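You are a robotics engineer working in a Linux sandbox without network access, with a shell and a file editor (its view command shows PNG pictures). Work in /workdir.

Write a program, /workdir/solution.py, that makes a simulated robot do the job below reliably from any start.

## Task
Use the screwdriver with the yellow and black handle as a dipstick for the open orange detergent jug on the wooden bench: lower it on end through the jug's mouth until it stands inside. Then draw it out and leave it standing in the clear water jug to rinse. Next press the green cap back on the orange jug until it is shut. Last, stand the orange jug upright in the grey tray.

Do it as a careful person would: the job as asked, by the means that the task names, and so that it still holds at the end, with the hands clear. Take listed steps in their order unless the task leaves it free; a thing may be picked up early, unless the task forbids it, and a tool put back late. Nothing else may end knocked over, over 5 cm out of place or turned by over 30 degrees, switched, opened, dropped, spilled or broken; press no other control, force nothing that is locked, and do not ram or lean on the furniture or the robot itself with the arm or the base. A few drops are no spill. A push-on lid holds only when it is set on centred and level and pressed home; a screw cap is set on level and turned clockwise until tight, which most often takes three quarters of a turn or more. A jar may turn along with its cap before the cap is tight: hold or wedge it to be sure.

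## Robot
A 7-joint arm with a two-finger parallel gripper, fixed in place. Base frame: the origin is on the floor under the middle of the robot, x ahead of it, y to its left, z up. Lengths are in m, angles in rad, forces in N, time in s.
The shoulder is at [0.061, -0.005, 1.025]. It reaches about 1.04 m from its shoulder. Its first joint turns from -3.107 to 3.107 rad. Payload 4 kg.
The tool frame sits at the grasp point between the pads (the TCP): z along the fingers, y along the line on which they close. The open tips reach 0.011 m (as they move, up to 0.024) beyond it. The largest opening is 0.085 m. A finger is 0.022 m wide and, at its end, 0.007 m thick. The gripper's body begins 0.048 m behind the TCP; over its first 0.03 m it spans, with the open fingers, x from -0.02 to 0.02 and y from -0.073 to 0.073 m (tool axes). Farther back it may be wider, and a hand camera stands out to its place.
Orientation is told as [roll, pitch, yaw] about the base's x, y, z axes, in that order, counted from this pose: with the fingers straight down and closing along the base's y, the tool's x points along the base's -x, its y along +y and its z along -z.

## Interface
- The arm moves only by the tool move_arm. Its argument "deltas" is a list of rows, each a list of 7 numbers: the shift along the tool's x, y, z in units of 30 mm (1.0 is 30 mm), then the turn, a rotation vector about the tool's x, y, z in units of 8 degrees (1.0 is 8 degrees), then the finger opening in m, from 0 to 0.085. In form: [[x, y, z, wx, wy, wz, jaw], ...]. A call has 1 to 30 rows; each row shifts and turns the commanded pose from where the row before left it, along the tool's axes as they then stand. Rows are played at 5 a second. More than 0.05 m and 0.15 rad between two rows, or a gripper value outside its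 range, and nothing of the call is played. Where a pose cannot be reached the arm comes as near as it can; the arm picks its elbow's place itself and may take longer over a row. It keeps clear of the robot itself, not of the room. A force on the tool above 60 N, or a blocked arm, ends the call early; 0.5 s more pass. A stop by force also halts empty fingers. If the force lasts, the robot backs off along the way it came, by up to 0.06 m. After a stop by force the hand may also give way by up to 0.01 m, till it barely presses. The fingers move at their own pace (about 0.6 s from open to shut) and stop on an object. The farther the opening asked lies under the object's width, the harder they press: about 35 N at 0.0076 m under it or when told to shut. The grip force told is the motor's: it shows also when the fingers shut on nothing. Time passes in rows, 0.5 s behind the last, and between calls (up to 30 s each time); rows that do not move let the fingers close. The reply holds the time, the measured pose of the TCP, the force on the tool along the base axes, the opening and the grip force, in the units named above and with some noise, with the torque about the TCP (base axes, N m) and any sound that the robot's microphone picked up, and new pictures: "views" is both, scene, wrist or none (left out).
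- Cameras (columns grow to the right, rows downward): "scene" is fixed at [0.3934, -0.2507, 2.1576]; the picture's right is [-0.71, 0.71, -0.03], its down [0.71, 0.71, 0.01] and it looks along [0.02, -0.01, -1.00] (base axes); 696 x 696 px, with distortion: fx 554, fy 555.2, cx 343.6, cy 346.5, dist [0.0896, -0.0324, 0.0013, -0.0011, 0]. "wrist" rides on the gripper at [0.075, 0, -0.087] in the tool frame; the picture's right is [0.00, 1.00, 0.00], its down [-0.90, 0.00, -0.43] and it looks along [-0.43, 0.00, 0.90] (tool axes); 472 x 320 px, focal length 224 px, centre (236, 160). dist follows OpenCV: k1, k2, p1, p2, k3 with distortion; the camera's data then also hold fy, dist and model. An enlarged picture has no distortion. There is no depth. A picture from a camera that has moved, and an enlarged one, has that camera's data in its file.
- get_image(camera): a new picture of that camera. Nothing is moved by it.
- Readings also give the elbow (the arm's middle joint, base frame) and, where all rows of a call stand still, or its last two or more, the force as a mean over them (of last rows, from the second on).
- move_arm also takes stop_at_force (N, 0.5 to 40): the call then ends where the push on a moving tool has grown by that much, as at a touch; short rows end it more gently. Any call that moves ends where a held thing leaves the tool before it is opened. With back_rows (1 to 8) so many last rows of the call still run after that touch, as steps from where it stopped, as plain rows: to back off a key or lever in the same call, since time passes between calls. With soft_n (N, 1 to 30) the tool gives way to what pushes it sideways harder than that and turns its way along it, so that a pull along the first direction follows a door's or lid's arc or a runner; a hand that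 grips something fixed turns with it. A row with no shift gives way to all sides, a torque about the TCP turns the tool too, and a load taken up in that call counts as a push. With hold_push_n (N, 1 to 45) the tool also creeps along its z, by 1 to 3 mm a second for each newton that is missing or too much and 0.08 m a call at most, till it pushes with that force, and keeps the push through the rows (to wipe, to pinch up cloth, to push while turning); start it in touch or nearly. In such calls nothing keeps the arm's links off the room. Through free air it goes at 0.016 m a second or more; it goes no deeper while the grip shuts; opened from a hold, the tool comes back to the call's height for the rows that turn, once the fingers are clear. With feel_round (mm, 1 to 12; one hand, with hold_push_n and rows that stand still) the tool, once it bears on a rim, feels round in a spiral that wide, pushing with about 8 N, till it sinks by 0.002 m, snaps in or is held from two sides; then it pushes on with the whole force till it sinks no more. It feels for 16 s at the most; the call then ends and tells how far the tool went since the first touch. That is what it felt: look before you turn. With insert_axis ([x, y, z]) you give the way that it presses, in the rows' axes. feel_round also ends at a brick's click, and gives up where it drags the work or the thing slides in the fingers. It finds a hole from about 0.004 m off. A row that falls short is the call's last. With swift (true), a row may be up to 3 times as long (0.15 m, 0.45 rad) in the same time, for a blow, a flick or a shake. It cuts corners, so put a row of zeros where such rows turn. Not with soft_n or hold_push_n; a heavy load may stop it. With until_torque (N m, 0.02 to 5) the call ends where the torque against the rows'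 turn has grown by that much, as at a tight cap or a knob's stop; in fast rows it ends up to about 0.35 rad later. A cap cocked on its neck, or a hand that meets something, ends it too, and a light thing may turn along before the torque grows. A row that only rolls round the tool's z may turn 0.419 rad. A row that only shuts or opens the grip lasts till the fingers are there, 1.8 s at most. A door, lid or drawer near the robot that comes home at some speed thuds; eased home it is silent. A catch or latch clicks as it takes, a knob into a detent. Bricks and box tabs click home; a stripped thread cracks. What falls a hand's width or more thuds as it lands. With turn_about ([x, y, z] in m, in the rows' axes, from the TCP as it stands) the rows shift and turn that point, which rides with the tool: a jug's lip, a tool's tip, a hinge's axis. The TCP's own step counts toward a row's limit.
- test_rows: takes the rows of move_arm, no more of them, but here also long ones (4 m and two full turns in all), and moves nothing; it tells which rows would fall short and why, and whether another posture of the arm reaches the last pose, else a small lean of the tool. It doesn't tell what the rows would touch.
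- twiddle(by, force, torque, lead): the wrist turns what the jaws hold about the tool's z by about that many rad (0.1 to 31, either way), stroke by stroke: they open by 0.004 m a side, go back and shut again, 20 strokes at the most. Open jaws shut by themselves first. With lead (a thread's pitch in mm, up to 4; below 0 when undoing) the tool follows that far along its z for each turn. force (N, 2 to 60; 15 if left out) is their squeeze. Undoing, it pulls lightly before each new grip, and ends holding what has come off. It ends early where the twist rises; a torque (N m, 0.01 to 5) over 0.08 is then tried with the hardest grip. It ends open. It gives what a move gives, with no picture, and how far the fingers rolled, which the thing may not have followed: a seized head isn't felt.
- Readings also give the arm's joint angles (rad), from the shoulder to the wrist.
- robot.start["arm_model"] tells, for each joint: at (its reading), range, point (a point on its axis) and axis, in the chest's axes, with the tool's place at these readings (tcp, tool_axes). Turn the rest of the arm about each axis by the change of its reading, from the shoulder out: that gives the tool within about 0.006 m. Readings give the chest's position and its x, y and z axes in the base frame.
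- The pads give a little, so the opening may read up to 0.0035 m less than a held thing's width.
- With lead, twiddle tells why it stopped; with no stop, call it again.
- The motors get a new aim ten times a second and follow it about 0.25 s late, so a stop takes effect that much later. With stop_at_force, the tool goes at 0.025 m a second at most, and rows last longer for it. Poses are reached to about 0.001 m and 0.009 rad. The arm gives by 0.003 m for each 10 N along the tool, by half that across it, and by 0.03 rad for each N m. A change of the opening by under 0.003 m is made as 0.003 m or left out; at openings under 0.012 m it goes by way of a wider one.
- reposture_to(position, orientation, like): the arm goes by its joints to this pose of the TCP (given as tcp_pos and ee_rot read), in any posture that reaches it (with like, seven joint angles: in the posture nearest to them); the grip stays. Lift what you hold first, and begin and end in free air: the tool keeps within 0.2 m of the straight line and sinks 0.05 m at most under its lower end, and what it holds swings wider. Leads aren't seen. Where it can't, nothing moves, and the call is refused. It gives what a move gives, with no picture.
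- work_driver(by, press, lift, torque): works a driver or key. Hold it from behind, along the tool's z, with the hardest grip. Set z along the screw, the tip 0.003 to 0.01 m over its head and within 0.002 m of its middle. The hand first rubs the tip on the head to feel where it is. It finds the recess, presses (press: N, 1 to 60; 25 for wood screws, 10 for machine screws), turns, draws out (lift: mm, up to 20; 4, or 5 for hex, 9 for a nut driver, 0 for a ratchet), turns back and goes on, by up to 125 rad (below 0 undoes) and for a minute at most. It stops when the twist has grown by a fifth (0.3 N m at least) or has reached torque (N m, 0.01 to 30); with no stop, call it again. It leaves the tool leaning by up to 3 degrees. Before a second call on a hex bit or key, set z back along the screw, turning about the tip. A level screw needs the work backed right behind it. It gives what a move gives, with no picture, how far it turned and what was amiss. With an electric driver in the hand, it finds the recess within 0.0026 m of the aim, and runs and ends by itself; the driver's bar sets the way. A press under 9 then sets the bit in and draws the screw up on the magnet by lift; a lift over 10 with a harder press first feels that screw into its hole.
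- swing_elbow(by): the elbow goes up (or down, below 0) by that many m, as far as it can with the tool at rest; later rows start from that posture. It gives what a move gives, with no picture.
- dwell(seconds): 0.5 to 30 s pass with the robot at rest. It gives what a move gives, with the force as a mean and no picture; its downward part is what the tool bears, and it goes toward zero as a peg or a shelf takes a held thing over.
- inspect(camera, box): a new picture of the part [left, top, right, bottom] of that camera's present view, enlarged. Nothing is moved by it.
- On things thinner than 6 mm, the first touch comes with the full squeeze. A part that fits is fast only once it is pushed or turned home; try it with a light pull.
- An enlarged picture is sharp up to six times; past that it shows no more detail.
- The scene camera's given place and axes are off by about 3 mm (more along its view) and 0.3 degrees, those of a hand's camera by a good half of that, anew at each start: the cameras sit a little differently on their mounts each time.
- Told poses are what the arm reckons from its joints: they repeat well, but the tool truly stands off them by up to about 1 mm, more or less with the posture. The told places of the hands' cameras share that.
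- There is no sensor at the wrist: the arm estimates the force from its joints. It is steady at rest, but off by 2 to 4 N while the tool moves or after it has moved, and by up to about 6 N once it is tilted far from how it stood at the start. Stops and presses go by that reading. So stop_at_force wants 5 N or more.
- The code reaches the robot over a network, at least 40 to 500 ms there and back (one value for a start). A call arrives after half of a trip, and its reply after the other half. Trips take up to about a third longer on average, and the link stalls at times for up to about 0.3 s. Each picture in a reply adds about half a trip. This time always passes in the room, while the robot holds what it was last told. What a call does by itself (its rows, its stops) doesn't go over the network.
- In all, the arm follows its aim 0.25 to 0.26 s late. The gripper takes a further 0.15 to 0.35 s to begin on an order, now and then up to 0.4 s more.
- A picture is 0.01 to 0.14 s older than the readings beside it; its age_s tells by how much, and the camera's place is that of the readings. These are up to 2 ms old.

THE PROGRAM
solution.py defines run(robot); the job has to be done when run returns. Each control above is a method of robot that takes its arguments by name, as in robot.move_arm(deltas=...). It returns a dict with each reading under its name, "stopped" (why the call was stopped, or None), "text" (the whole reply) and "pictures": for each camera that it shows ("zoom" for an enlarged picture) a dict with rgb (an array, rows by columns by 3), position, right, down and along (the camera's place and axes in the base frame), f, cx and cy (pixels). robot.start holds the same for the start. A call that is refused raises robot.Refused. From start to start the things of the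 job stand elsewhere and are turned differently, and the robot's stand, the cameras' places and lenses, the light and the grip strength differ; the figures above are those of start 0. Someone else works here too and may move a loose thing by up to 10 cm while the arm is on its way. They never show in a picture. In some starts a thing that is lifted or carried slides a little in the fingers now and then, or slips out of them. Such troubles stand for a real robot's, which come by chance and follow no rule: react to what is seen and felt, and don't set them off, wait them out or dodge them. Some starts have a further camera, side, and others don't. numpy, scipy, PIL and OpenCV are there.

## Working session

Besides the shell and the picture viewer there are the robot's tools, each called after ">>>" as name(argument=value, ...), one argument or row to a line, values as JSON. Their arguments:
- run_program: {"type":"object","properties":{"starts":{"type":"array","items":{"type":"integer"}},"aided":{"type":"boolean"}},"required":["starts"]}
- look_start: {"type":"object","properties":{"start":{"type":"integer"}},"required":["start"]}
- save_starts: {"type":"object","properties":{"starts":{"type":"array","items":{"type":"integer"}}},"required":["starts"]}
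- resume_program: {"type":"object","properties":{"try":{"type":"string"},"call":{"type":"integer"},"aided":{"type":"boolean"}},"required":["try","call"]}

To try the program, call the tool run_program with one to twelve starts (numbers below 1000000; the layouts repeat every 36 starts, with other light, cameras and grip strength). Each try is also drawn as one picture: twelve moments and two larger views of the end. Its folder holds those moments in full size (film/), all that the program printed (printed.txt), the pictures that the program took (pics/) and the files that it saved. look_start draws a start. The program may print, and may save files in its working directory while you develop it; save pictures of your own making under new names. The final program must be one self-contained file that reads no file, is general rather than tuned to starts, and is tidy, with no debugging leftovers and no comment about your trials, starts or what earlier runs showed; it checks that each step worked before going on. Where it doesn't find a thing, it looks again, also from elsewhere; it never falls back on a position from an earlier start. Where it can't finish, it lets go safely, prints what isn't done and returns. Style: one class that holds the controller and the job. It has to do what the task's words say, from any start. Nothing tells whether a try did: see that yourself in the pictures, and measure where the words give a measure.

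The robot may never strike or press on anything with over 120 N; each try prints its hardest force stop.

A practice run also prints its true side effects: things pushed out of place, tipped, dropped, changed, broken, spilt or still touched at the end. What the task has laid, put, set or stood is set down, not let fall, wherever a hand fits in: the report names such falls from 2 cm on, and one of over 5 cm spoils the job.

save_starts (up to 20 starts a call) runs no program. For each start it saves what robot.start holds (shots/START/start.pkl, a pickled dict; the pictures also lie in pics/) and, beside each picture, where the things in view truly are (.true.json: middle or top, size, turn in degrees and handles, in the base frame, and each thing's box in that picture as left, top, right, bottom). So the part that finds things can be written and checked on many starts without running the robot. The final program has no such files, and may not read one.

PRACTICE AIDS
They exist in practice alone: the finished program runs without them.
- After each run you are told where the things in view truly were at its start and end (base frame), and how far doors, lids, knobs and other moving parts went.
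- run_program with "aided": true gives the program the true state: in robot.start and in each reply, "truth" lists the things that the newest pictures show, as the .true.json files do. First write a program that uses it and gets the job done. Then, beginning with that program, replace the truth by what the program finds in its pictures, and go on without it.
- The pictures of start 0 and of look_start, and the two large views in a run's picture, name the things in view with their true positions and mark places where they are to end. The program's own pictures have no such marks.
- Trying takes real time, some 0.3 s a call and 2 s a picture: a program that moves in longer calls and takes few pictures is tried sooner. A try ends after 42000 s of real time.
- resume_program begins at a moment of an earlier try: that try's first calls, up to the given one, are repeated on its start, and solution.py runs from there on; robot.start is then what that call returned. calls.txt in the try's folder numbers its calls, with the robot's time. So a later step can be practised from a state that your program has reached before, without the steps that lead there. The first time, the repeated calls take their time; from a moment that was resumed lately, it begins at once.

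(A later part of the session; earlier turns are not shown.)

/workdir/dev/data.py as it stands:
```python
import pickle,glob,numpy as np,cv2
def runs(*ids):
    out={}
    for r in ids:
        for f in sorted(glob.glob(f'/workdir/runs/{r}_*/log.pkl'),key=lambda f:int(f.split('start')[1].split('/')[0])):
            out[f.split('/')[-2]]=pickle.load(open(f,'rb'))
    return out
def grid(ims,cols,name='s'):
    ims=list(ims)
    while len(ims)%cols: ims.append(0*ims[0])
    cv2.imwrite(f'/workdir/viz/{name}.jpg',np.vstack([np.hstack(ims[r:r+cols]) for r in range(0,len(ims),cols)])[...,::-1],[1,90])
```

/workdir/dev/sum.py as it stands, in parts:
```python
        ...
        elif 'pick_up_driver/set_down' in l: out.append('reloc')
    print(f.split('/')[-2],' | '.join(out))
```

View /workdir/viz/s.jpg

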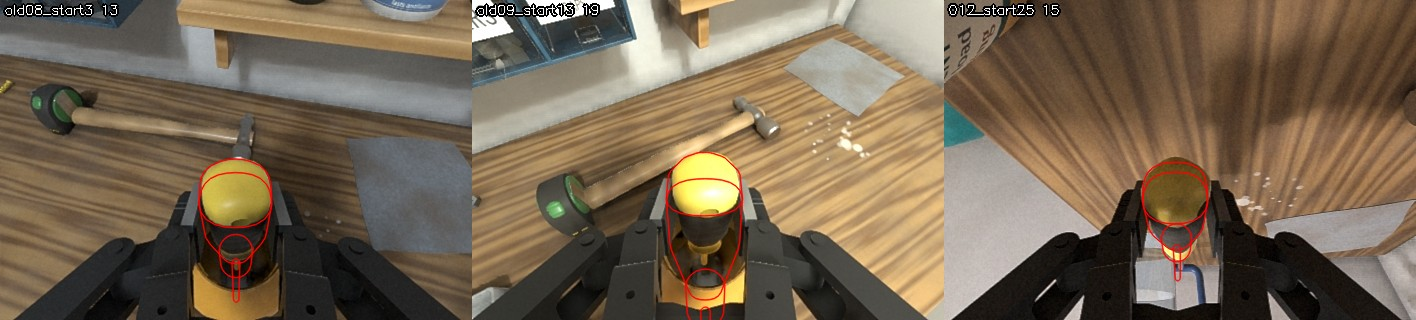

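>>> run_program(
  starts=[21,29,30,31,32,33,34,35],
  aided=true,
)

```text
start 21: the program ran to its end; ended at 272 s after 133 calls; force stops 0; side effects: none; picture: runs/017_start21/film.png
truly, at the start (base frame, m): flat screwdriver middle [0.405, -0.568, 0.895], turned -65.0 degrees; detergent jug middle [0.526, -0.465, 0.962], turned 127.0 degrees; water jug middle [0.162, -0.711, 0.955], turned -166.0 degrees; odds and ends tray middle [0.748, -0.252, 0.895], turned -64.0 degrees; tea lights box middle [0.722, 0.195, 1.36], turned -46.0 degrees
truly, at the end (base frame, m): flat screwdriver middle [0.176, -0.729, 0.988], turned 72.0 degrees; detergent jug middle [0.742, -0.245, 0.966], turned 117.0 degrees; water jug middle [0.161, -0.713, 0.955], turned -166.0 degrees; odds and ends tray middle [0.748, -0.252, 0.895], turned -64.0 degrees
truly, parts that move: end caps drawer slides from 0 (shut) to 105 (open) mm: 0 at the start, 0 to 0 on the way, 0 at the end; brass screws drawer slides from 0 (shut) to 105 (open) mm: 0 at the start, 0 to 0 on the way, 0 at the end; sandpaper drawer slides from 0 (shut) to 320 (open) mm: 0 at the start, 0 to 0 on the way, 0 at the end; hose washers drawer slides from 0 (shut) to 105 (open) mm: 0 at the start, 0 to 0 on the way, 0 at the end; spacers drawer slides from 0 (shut) to 105 (open) mm: -0 at the start, -0 to -0 on the way, -0 at the end; driver drawer slides from 0 (shut) to 320 (open) mm: 0 at the start, 0 to 0 on the way, 0 at the end; eye screws drawer slides from 0 (shut) to 105 (open) mm: 0 at the start, 0 to 0 on the way, 0 at the end; shelf pins drawer slides from 0 (shut) to 105 (open) mm: 0 at the start, 0 to 0 on the way, 0 at the end

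start 29: the program ran to its end; ended at 234 s after 110 calls; force stops 0; side effects: none; picture: runs/017_start29/film.png
truly, at the start (base frame, m): flat screwdriver middle [0.424, -0.287, 0.895], turned -165.0 degrees; detergent jug middle [0.485, -0.46, 0.962], turned -141.0 degrees; water jug middle [0.212, -0.655, 0.955], turned -130.0 degrees; odds and ends tray middle [0.688, -0.077, 0.895], turned 132.0 degrees
truly, at the end (base frame, m): flat screwdriver middle [0.22, -0.66, 0.988], turned 71.0 degrees; detergent jug middle [0.679, -0.087, 0.966], turned -85.0 degrees; water jug middle [0.212, -0.655, 0.955], turned -130.0 degrees; odds and ends tray middle [0.688, -0.077, 0.895], turned 132.0 degrees
truly, parts that move: hex nuts drawer slides from 0 (shut) to 105 (open) mm: 0 at the start, 0 to 0 on the way, 0 at the end; tap seals drawer slides from 0 (shut) to 105 (open) mm: 0 at the start, 0 to 0 on the way, 0 at the end; machine bolts drawer slides from 0 (shut) to 105 (open) mm: 0 at the start, 0 to 0 on the way, 0 at the end; wall plugs drawer slides from 0 (shut) to 105 (open) mm: -0 at the start, -0 to -0 on the way, -0 at the end; hose washers drawer slides from 0 (shut) to 105 (open) mm: 0 at the start, 0 to 0 on the way, 0 at the end; driver drawer slides from 0 (shut) to 320 (open) mm: 0 at the start, 0 to 0 on the way, 0 at the end; end caps drawer slides from 0 (shut) to 105 (open) mm: 0 at the start, 0 to 0 on the way, 0 at the end; spacers drawer slides from 0 (shut) to 105 (open) mm: -0 at the start, -0 to -0 on the way, -0 at the end

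start 30: the program ran to its end; ended at 309 s after 150 calls; force stops 0; side effects: none; picture: runs/017_start30/film.png
truly, at the start (base frame, m): flat screwdriver middle [0.211, -0.624, 0.895], turned -135.0 degrees; detergent jug middle [0.381, -0.519, 0.962], turned -68.0 degrees; water jug middle [0.066, -0.77, 0.955], turned 150.0 degrees; odds and ends tray middle [0.619, -0.233, 0.895], turned -73.0 degrees
truly, at the end (base frame, m): flat screwdriver middle [0.076, -0.803, 0.988], turned 64.0 degrees; detergent jug middle [0.621, -0.241, 0.966], turned -71.0 degrees; water jug middle [0.065, -0.771, 0.955], turned 149.0 degrees; odds and ends tray middle [0.619, -0.233, 0.895], turned -73.0 degrees
truly, parts that move: sandpaper drawer slides from 0 (shut) to 320 (open) mm: 0 at the start, 0 to 0 on the way, 0 at the end; hose washers drawer slides from 0 (shut) to 105 (open) mm: 0 at the start, 0 to 0 on the way, 0 at the end; brass screws drawer slides from 0 (shut) to 105 (open) mm: 0 at the start, 0 to 0 on the way, 0 at the end; eye screws drawer slides from 0 (shut) to 105 (open) mm: 0 at the start, 0 to 0 on the way, 0 at the end; end caps drawer slides from 0 (shut) to 105 (open) mm: 0 at the start, 0 to 0 on the way, 0 at the end; spacers drawer slides from 0 (shut) to 105 (open) mm: -0 at the start, -0 to -0 on the way, -0 at the end; driver drawer slides from 0 (shut) to 320 (open) mm: 0 at the start, 0 to 0 on the way, 0 at the end
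36 Trouble: the fingers missed the screwdriver
243 Trouble: the cap and the orange jug slipped from the fingers

start 31: the program ran to its end; ended at 285 s after 134 calls; force stops 0; side effects: none; picture: runs/017_start31/film.png
truly, at the start (base frame, m): flat screwdriver middle [0.316, -0.507, 0.895], turned -88.0 degrees; detergent jug middle [0.447, -0.383, 0.962], turned -40.0 degrees; water jug middle [0.134, -0.673, 0.955], turned 163.0 degrees; odds and ends tray middle [0.65, -0.115, 0.895], turned 105.0 degrees
truly, at the end (base frame, m): flat screwdriver middle [0.15, -0.707, 0.987], turned 55.0 degrees; detergent jug middle [0.662, -0.116, 0.966], turned -44.0 degrees; water jug middle [0.134, -0.674, 0.955], turned 163.0 degrees; odds and ends tray middle [0.65, -0.115, 0.895], turned 105.0 degrees
truly, parts that move: hex nuts drawer slides from 0 (shut) to 105 (open) mm: 0 at the start, 0 to 0 on the way, 0 at the end; tap seals drawer slides from 0 (shut) to 105 (open) mm: 0 at the start, 0 to 0 on the way, 0 at the end; machine bolts drawer slides from 0 (shut) to 105 (open) mm: 0 at the start, 0 to 0 on the way, 0 at the end; wire nuts drawer slides from 0 (shut) to 105 (open) mm: 0 at the start, 0 to 0 on the way, 0 at the end; flat washers drawer slides from 0 (shut) to 105 (open) mm: 0 at the start, 0 to 0 on the way, 0 at the end; shelf pins drawer slides from 0 (shut) to 105 (open) mm: 0 at the start, 0 to 0 on the way, 0 at the end; wall plugs drawer slides from 0 (shut) to 105 (open) mm: -0 at the start, -0 to -0 on the way, -0 at the end; hose washers drawer slides from 0 (shut) to 105 (open) mm: 0 at the start, 0 to 0 on the way, 0 at the end

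start 32: the program ran to its end; ended at 228 s after 111 calls; force stops 0; side effects: none; picture: runs/017_start32/film.png
truly, at the start (base frame, m): flat screwdriver middle [0.279, -0.468, 0.895], turned -116.0 degrees; detergent jug middle [0.427, -0.514, 0.962], turned -127.0 degrees; water jug middle [0.144, -0.619, 0.955], turned -41.0 degrees; odds and ends tray middle [0.745, -0.214, 0.895], turned -137.0 degrees; detergent jug cap middle [0.48, -0.298, 0.899], turned 135.0 degrees
truly, at the end (base frame, m): flat screwdriver middle [0.117, -0.627, 0.988], turned 63.0 degrees; detergent jug middle [0.74, -0.222, 0.966], turned -138.0 degrees; water jug middle [0.143, -0.62, 0.955], turned -41.0 degrees; odds and ends tray middle [0.745, -0.214, 0.895], turned -137.0 degrees
truly, parts that move: hex nuts drawer slides from 0 (shut) to 105 (open) mm: 0 at the start, 0 to 0 on the way, 0 at the end; tap seals drawer slides from 0 (shut) to 105 (open) mm: 0 at the start, 0 to 0 on the way, 0 at the end; wall plugs drawer slides from 0 (shut) to 105 (open) mm: -0 at the start, -0 to -0 on the way, -0 at the end; hose washers drawer slides from 0 (shut) to 105 (open) mm: 0 at the start, 0 to 0 on the way, 0 at the end; sandpaper drawer slides from 0 (shut) to 320 (open) mm: 0 at the start, 0 to 0 on the way, 0 at the end; end caps drawer slides from 0 (shut) to 105 (open) mm: 0 at the start, 0 to 0 on the way, 0 at the end; driver drawer slides from 0 (shut) to 320 (open) mm: 0 at the start, 0 to 0 on the way, 0 at the end; brass screws drawer slides from 0 (shut) to 105 (open) mm: 0 at the start, 0 to 0 on the way, 0 at the end

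start 33: the program ran to its end; ended at 269 s after 128 calls; force stops 0; side effects: none; picture: runs/017_start33/film.png
truly, at the start (base frame, m): flat screwdriver middle [0.213, -0.472, 0.895], turned 122.0 degrees; detergent jug middle [0.351, -0.391, 0.962], turned -68.0 degrees; water jug middle [0.032, -0.643, 0.955], turned 7.0 degrees; odds and ends tray middle [0.629, -0.208, 0.895], turned -34.0 degrees; detergent jug cap middle [0.445, -0.204, 0.899], turned 135.0 degrees
truly, at the end (base frame, m): flat screwdriver middle [0.0, -0.667, 0.988], turned 52.0 degrees; detergent jug middle [0.635, -0.214, 0.966], turned -40.0 degrees; water jug middle [0.031, -0.644, 0.955], turned 7.0 degrees; odds and ends tray middle [0.629, -0.208, 0.895], turned -34.0 degrees
truly, parts that move: machine bolts drawer slides from 0 (shut) to 105 (open) mm: 0 at the start, 0 to 0 on the way, 0 at the end; wire nuts drawer slides from 0 (shut) to 105 (open) mm: 0 at the start, 0 to 0 on the way, 0 at the end; hex nuts drawer slides from 0 (shut) to 105 (open) mm: 0 at the start, 0 to 0 on the way, 0 at the end; tap seals drawer slides from 0 (shut) to 105 (open) mm: 0 at the start, 0 to 0 on the way, 0 at the end; wall plugs drawer slides from 0 (shut) to 105 (open) mm: -0 at the start, -0 to -0 on the way, -0 at the end; hose washers drawer slides from 0 (shut) to 105 (open) mm: 0 at the start, 0 to 0 on the way, 0 at the end; brass screws drawer slides from 0 (shut) to 105 (open) mm: 0 at the start, 0 to 0 on the way, 0 at the end; flat washers drawer slides from 0 (shut) to 105 (open) mm: 0 at the start, 0 to 0 on the way, 0 at the end

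start 34: the program ran to its end; ended at 474 s after 220 calls; force stops 0; side effects: none; picture: runs/017_start34/film.png
truly, at the start (base frame, m): flat screwdriver middle [0.308, -0.377, 0.895], turned 46.0 degrees; detergent jug middle [0.441, -0.419, 0.962], turned 109.0 degrees; water jug middle [0.237, -0.622, 0.955], turned -52.0 degrees; odds and ends tray middle [0.723, -0.154, 0.895], turned 51.0 degrees; detergent jug cap middle [0.511, -0.2, 0.899], turned 135.0 degrees
truly, at the end (base frame, m): flat screwdriver middle [0.308, -0.377, 0.895], turned 46.0 degrees; detergent jug middle [0.441, -0.419, 0.962], turned 109.0 degrees; water jug middle [0.237, -0.622, 0.955], turned -52.0 degrees; odds and ends tray middle [0.723, -0.154, 0.895], turned 51.0 degrees; detergent jug cap middle [0.511, -0.2, 0.899], turned 135.0 degrees; hammer middle [0.582, -0.511, 0.896], turned -132.0 degrees; sandpaper drawer middle [0.302, -0.585, 0.75], slid to 0.0 (shut 0.0, open 0.32); tape measure middle [0.696, -0.383, 0.913], turned 135.0 degrees; end caps drawer middle [0.687, -0.533, 1.084], slid to 0.0 (shut 0.0, open 0.105); hose washer middle [0.669, -0.513, 1.211], turned -139.0 degrees; wood glue bottle middle [0.608, -0.652, 1.151], turned -137.0 degrees; brass screws drawer middle [0.687, -0.533, 1.154], slid to 0.0 (shut 0.0, open 0.105)
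truly, parts that move: hex nuts drawer slides from 0 (shut) to 105 (open) mm: 0 at the start, 0 to 0 on the way, 0 at the end; tap seals drawer slides from 0 (shut) to 105 (open) mm: 0 at the start, 0 to 0 on the way, 0 at the end; machine bolts drawer slides from 0 (shut) to 105 (open) mm: 0 at the start, 0 to 0 on the way, 0 at the end; wire nuts drawer slides from 0 (shut) to 105 (open) mm: 0 at the start, 0 to 0 on the way, 0 at the end; flat washers drawer slides from 0 (shut) to 105 (open) mm: 0 at the start, 0 to 0 on the way, 0 at the end; shelf pins drawer slides from 0 (shut) to 105 (open) mm: 0 at the start, 0 to 0 on the way, 0 at the end; bumpers drawer slides from 0 (shut) to 105 (open) mm: -0 at the start, -0 to -0 on the way, -0 at the end; wall plugs drawer slides from 0 (shut) to 105 (open) mm: -0 at the start, -0 to -0 on the way, -0 at the end
26 Trouble: no room to take the screwdriver
58 Trouble: no room to take the screwdriver
87 Trouble: no room to take the screwdriver
117 Trouble: no room to take the screwdriver
146 Trouble: no room to take the screwdriver
171 Trouble: no room to take the screwdriver
201 Trouble: no room to take the screwdriver
231 Trouble: no room to take the screwdriver
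261 Trouble: no room to take the screwdriver
291 Trouble: no room to take the screwdriver
322 Trouble: no room to take the screwdriver
353 Trouble: no room to take the screwdriver
382 Trouble: no room to take the screwdriver
413 Trouble: no room to take the screwdriver
442 Trouble: no room to take the screwdriver
472 Trouble: no room to take the screwdriver
474 Not done: standing the screwdriver in the orange jug
474 Not done: standing the screwdriver in the water jug
474 Not done: pressing the cap shut
474 Not done: standing the orange jug in the tray

start 35: the program ran to its end; ended at 985 s after 369 calls; force stops 0; side effects: jug/cap tipped; picture: runs/017_start35/film.png
truly, at the start (base frame, m): flat screwdriver middle [0.341, -0.371, 0.895], turned -114.0 degrees; detergent jug middle [0.434, -0.485, 0.962], turned -104.0 degrees; water jug middle [0.138, -0.664, 0.955], turned -83.0 degrees; odds and ends tray middle [0.707, -0.048, 0.895], turned 92.0 degrees; detergent jug cap middle [0.595, -0.183, 0.899], turned 135.0 degrees
truly, at the end (base frame, m): flat screwdriver middle [0.129, -0.664, 0.988], turned 72.0 degrees; detergent jug middle [0.452, -0.507, 0.962], turned -107.0 degrees; water jug middle [0.138, -0.664, 0.955], turned -83.0 degrees; odds and ends tray middle [0.707, -0.048, 0.895], turned 92.0 degrees; detergent jug cap middle [0.626, -0.218, 0.899], turned -126.0 degrees; tape measure middle [0.78, -0.366, 0.913], turned 135.0 degrees; driver drawer middle [0.656, -0.232, 0.75], slid to 0.0 (shut 0.0, open 0.32); stray hex nut middle [0.849, -0.354, 0.884], turned 135.0 degrees; large plugs drawer middle [0.797, -0.423, 1.084], slid to 0.0 (shut 0.0, open 0.105); fender washers drawer middle [0.853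, -0.368, 1.084], slid to 0.0 (shut 0.0, open 0.105); spacers drawer middle [0.742, -0.478, 1.084], slid to -0.0 (shut 0.0, open 0.105); lock nuts drawer middle [0.908, -0.312, 1.084], slid to 0.0 (shut 0.0, open 0.105); bumpers drawer middle [0.797, -0.423, 1.154], slid to -0.0 (shut 0.0, open 0.105); cable clips drawer middle [0.853, -0.368, 1.154], slid to -0.0 (shut 0.0, open 0.105); eye screws drawer middle [0.742, -0.478, 1.154], slid to 0.0 (shut 0.0, open 0.105); end caps drawer middle [0.687, -0.533, 1.084], slid to 0.0 (shut 0.0, open 0.105)
truly, parts that move: bumpers drawer slides from 0 (shut) to 105 (open) mm: -0 at the start, -0 to -0 on the way, -0 at the end; sandpaper drawer slides from 0 (shut) to 320 (open) mm: 0 at the start, 0 to 0 on the way, 0 at the end; end caps drawer slides from 0 (shut) to 105 (open) mm: 0 at the start, 0 to 0 on the way, 0 at the end; brass screws drawer slides from 0 (shut) to 105 (open) mm: 0 at the start, 0 to 0 on the way, 0 at the end; spacers drawer slides from 0 (shut) to 105 (open) mm: -0 at the start, -0 to -0 on the way, -0 at the end; driver drawer slides from 0 (shut) to 320 (open) mm: 0 at the start, 0 to 0 on the way, 0 at the end; eye screws drawer slides from 0 (shut) to 105 (open) mm: 0 at the start, 0 to 0 on the way, 0 at the end; large plugs drawer slides from 0 (shut) to 105 (open) mm: 0 at the start, 0 to 0 on the way, 0 at the end
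103 Trouble: the screwdriver is not seen in the fingers
184 Trouble: the cap slipped from the fingers
266 Trouble: the cap is caught on the rim
308 Trouble: not seen: screwdriver
351 Trouble: not seen: screwdriver
412 Trouble: not seen: water jug, screwdriver
452 Trouble: not seen: water jug, screwdriver
540 Trouble: the cap is caught on the rim
580 Trouble: not seen: water jug, screwdriver
622 Trouble: not seen: screwdriver
666 Trouble: not seen: screwdriver
732 Trouble: not seen: water jug, screwdriver
826 Trouble: the cap is caught on the rim
865 Trouble: not seen: water jug, screwdriver
908 Trouble: not seen: screwdriver
952 Trouble: not seen: screwdriver
985 Not done: pressing the cap shut
985 Not done: standing the orange jug in the tray
```

```bash
cd /workdir; python dev/sum.py 017
```

```text
017_start21 grip 39.4 | reloc | below 0.88 | below 0.91 | capz 12 | 216 snap@press_cap F24.3
017_start29 grip 33.1 | 42 P6 NOT water jug | below 0.84 | below 0.96 | capz 12 | 179 snap@press_cap F15.9
017_start30 grip 35.4 | 36 TROUBLE Trouble: the fingers missed the screwdriver | 54 P7 MOVED screwdriver [-84  -9   0] | below 0.66 | below 0.90 | 162 P18 NOT water jug | capz 12 | 217 snap@press_cap F22.9 | 242 STOP stopped in row 7: the held thing left the tool; the commanded pose is now the measured one | 243 TROUBLE Trouble: the cap and the orange jug slipped from the fingers | 259 P32 MOVED orange jug [ -9 -16 -40] | 259 P32 MOVED cap [-10 -11 -41]
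017_start31 grip 19.3 | reloc | 44 P5 NOT water jug | 52 P6 MOVED screwdriver [43 44  0] | reloc | 77 P8 NOT water jug | 94 P10 tip [ 5 -4 19] | below 0.94 | 154 P16 tip [-4 16 10] | 162 P17 tip [ 0 16  0] | below 0.94 | 179 P18 NOT water jug | capz 14 | 234 snap@press_cap F12.3 | 285 P33 err orange jug [15 10 -3]
017_start32 grip 31.1 | below 0.71 | below 0.90 | 119 P13 NOT water jug | capz 12 | 172 snap@press_cap F20.0
017_start33 grip 44.8 | reloc | below 0.89 | below 0.89 | capz 13 | 210 snap@press_cap F19.7
017_start34 26 TROUBLE Trouble: no room to take the screwdriver | 58 TROUBLE Trouble: no room to take the screwdriver | 87 TROUBLE Trouble: no room to take the screwdriver | 117 TROUBLE Trouble: no room to take the screwdriver | 146 TROUBLE Trouble: no room to take the screwdriver | 171 TROUBLE Trouble: no room to take the screwdriver | 201 TROUBLE Trouble: no room to take the screwdriver | 231 TROUBLE Trouble: no room to take the screwdriver | 261 TROUBLE Trouble: no room to take the screwdriver | 291 TROUBLE Trouble: no room to take the screwdriver | 322 TROUBLE Trouble: no room to take the screwdriver | 353 TROUBLE Trouble: no room to take the screwdriver | 382 TROUBLE Trouble: no room to take the screwdriver | 413 TROUBLE Trouble: no room to take the screwdriver | 442 TROUBLE Trouble: no room to take the screwdriver | 472 TROUBLE Trouble: no room to take the screwdriver | 474 TROUBLE Not done: standing the screwdriver in the orange jug | 474 TROUBLE Not done: standing the screwdriver in the water jug | 474 TROUBLE Not done: pressing the cap shut | 474 TROUBLE Not done: standing the orange jug in the tray
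017_start35 grip 35.0 | 56 P6 NOT water jug | below 0.92 | 103 TROUBLE Trouble: the screwdriver is not seen in the fingers | below 0.97 | 182 STOP stopped in row 6: the held thing left the tool; the commanded pose is now the measured one | 184 TROUBLE Trouble: the cap slipped from the fingers | 199 P22 NOT water jug | 199 P22 MOVED cap [ -34   54 -107] | capz 10 | capz 28 | 266 TROUBLE Trouble: the cap is caught on the rim | 286 P34 MOVED water jug [535 602   0] | 286 P34 err water jug [536 603   0] | 286 P34 NOT screwdriver | 308 P38 err water jug [533 600   0] | 308 P38 NOT screwdriver | 308 TROUBLE Trouble: not seen: screwdriver | 329 P41 MOVED water jug [-6 46  0] | 329 P41 err water jug [526 646   0] | 329 P41 NOT screwdriver | 351 P45 MOVED water jug [ 10 -45   0] | 351 P45 err water jug [537 601   0] | 351 P45 NOT screwdriver | 351 TROUBLE Trouble: not seen: screwdriver | 393 P48 MOVED water jug [-9 44  0] | 393 P48 err water jug [527 645   0] | 393 P48 NOT screwdriver | 412 P52 NOT water jug | 412 P52 NOT screwdriver | 412 TROUBLE Trouble: not seen: water jug, screwdriver | 433 P55 NOT water jug | 433 P55 NOT screwdriver | 452 P59 NOT water jug | 452 P59 NOT screwdriver | 452 TROUBLE Trouble: not seen: water jug, screwdriver | 474 P62 NOT water jug | 474 P62 NOT screwdriver | 494 P66 MOVED water jug [-523 -644    0] | capz 9 | capz 27 | 540 TROUBLE Trouble: the cap is caught on the rim | 559 P74 MOVED water jug [530 604   0] | 559 P74 err water jug [534 605   0] | 559 P74 NOT screwdriver | 580 P78 NOT water jug | 580 P78 NOT screwdriver | 580 TROUBLE Trouble: not seen: water jug, screwdriver | 600 P81 MOVED water jug [-11  38   0] | 600 P81 err water jug [523 643   0] | 600 P81 NOT screwdriver | 622 P85 MOVED water jug [ 14 -40   0] | 622 P85 err water jug [537 602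   0] | 622 P85 NOT screwdriver | 622 TROUBLE Trouble: not seen: screwdriver | 644 P88 MOVED water jug [-15  41   0] | 644 P88 err water jug [522 643   0] | 644 P88 NOT screwdriver | 666 P92 MOVED water jug [ 16 -40   0] | 666 P92 err water jug [538 603   0] | 666 P92 NOT screwdriver | 666 TROUBLE Trouble: not seen: screwdriver | 712 P95 MOVED water jug [-16  39   0] | 712 P95 err water jug [522 642   0] | 712 P95 NOT screwdriver | 732 P99 NOT water jug | 732 P99 NOT screwdriver | 732 TROUBLE Trouble: not seen: water jug, screwdriver | 754 P102 err water jug [538 641   0] | 754 P102 NOT screwdriver | 773 P106 MOVED water jug [-533 -640    0] | capz 23 | 826 TROUBLE Trouble: the cap is caught on the rim | 845 P114 MOVED water jug [531 603   0] | 845 P114 err water jug [535 604   0] | 845 P114 NOT screwdriver | 865 P118 NOT water jug | 865 P118 NOT screwdriver | 865 TROUBLE Trouble: not seen: water jug, screwdriver | 886 P121 MOVED water jug [-15  41   0] | 886 P121 err water jug [520 645   0] | 886 P121 NOT screwdriver | 908 P125 MOVED water jug [ 15 -45   0] | 908 P125 err water jug [536 600   0] | 908 P125 NOT screwdriver | 908 TROUBLE Trouble: not seen: screwdriver | 930 P128 MOVED water jug [-9 43  0] | 930 P128 err water jug [526 643   0] | 930 P128 NOT screwdriver | 952 P132 MOVED water jug [ 11 -41   0] | 952 P132 err water jug [538 602   0] | 952 P132 NOT screwdriver | 952 TROUBLE Trouble: not seen: screwdriver | 985 TROUBLE Not done: pressing the cap shut | 985 TROUBLE Not done: standing the orange jug in the tray
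```

```bash
cd /workdir/dev; sed -i "s/print(f.split('\/')\[-2\],' | '.join(out))/print(f.split('\/')[-2],' | '.join(out).replace('TROUBLE Trouble','T')[:520])/" sum.py; grep -E "PIC (1[0-9]|2[0-9]|3[0-4]) " ../runs/017_start35/log.txt | cut -c1-70 | tr '\n' ';'; timeout 100 python rp.py 3 017_start34:1,3 017_start35:12,20,21,23,24,25,34
```

```text
103 PIC 10 rinse/stand_driver_in/take_driver;112 PIC 11 survey;116 PIC 12 survey;121 PIC 13 survey;131 PIC 14 rinse/stand_driver_in/look_aslant_at;136 PIC 15 rinse/stand_driver_in;156 PIC 16 rinse/stand_driver_in;166 PIC 17 shut_jug/take_cap/look_down_at;170 PIC 18 shut_jug/take_cap/approach;177 PIC 19 shut_jug/take_cap;192 PIC 20 survey;195 PIC 21 survey;199 PIC 22 survey;207 PIC 23 survey;211 PIC 24 survey;214 PIC 25 survey;221 PIC 26 survey;237 PIC 27 shut_jug/take_cap/look_down_at;240 PIC 28 shut_jug/take_cap/approach;246 PIC 29 shut_jug/take_cap;253 PIC 30 shut_jug/set_cap_on/approach;256 PIC 31 shut_jug/set_cap_on;276 PIC 32 survey;281 PIC 33 survey;286 PIC 34 survey;
```

View /workdir/viz/s.jpg

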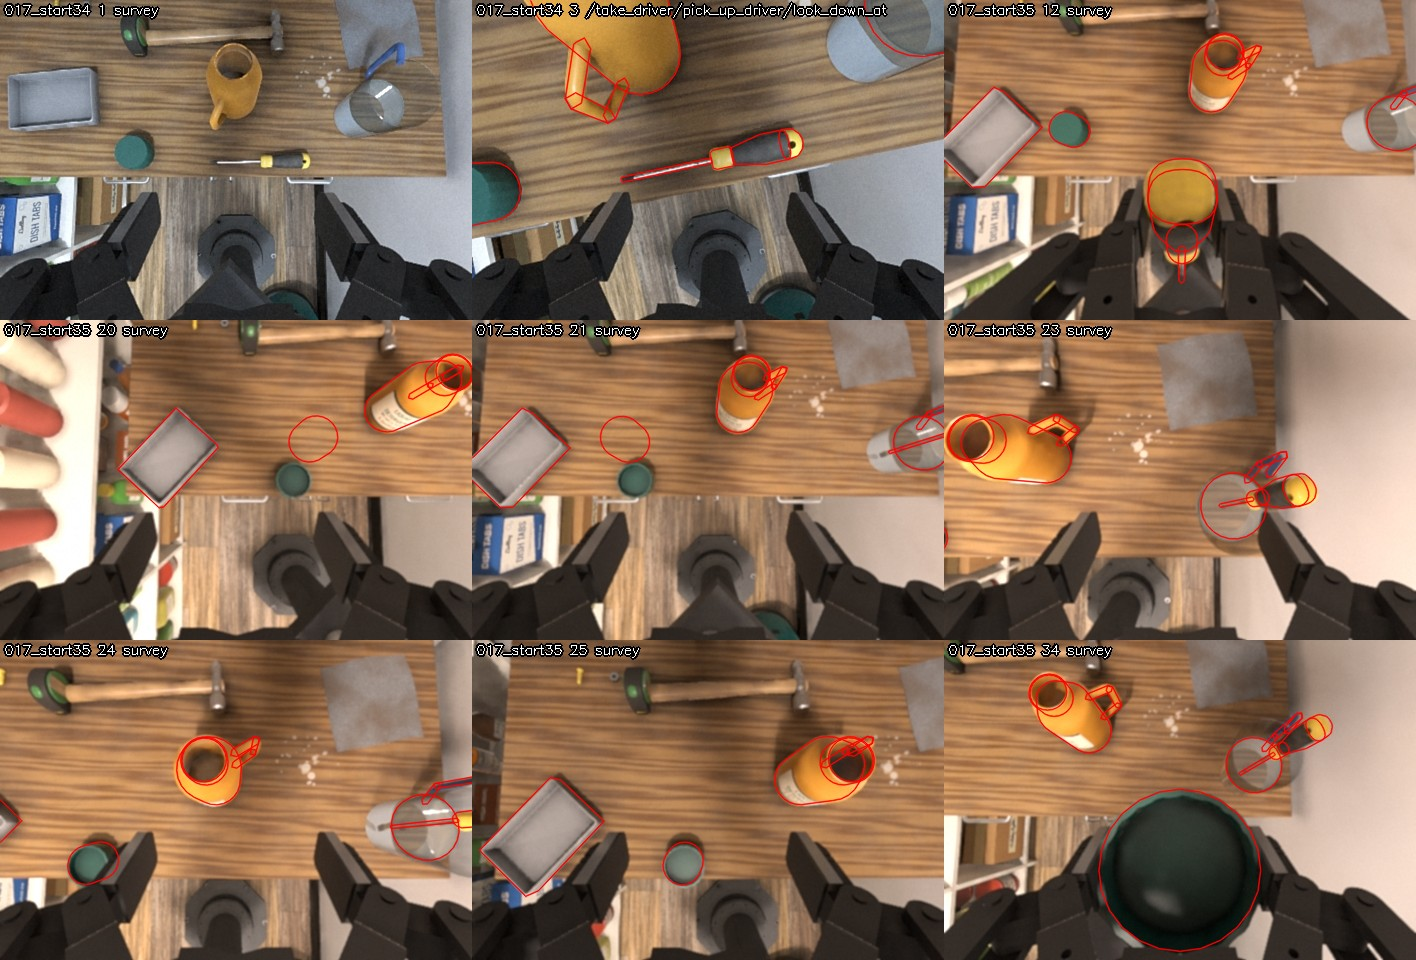

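```bash
cd /workdir; ls; ls dev; wc dev/sol.py
```

```text
dev
pics
runs
shots
solution.py
start0
viz
__pycache__
aid.py
c1.py
cam.py
conv.py
core.py
data.py
dbg.py
e1.py
e2.py
e3.py
e4.py
e5.py
e6.py
e7.py
e8.py
e9.py
ed.py
eyes.py
fake.py
h1.py
layouts.json
lib.py
ls.py
mont.py
off.json
q.py
r1.py
r2.py
r3.py
r4.py
r5.py
rp.py
s1.py
sheet.py
sol.py
sum.py
t1.py
t2.py
t3.py
t4.py
t5.py
tab.py
x1.py
x2.py
x3.py
 1142  6548 56219 dev/sol.py
```

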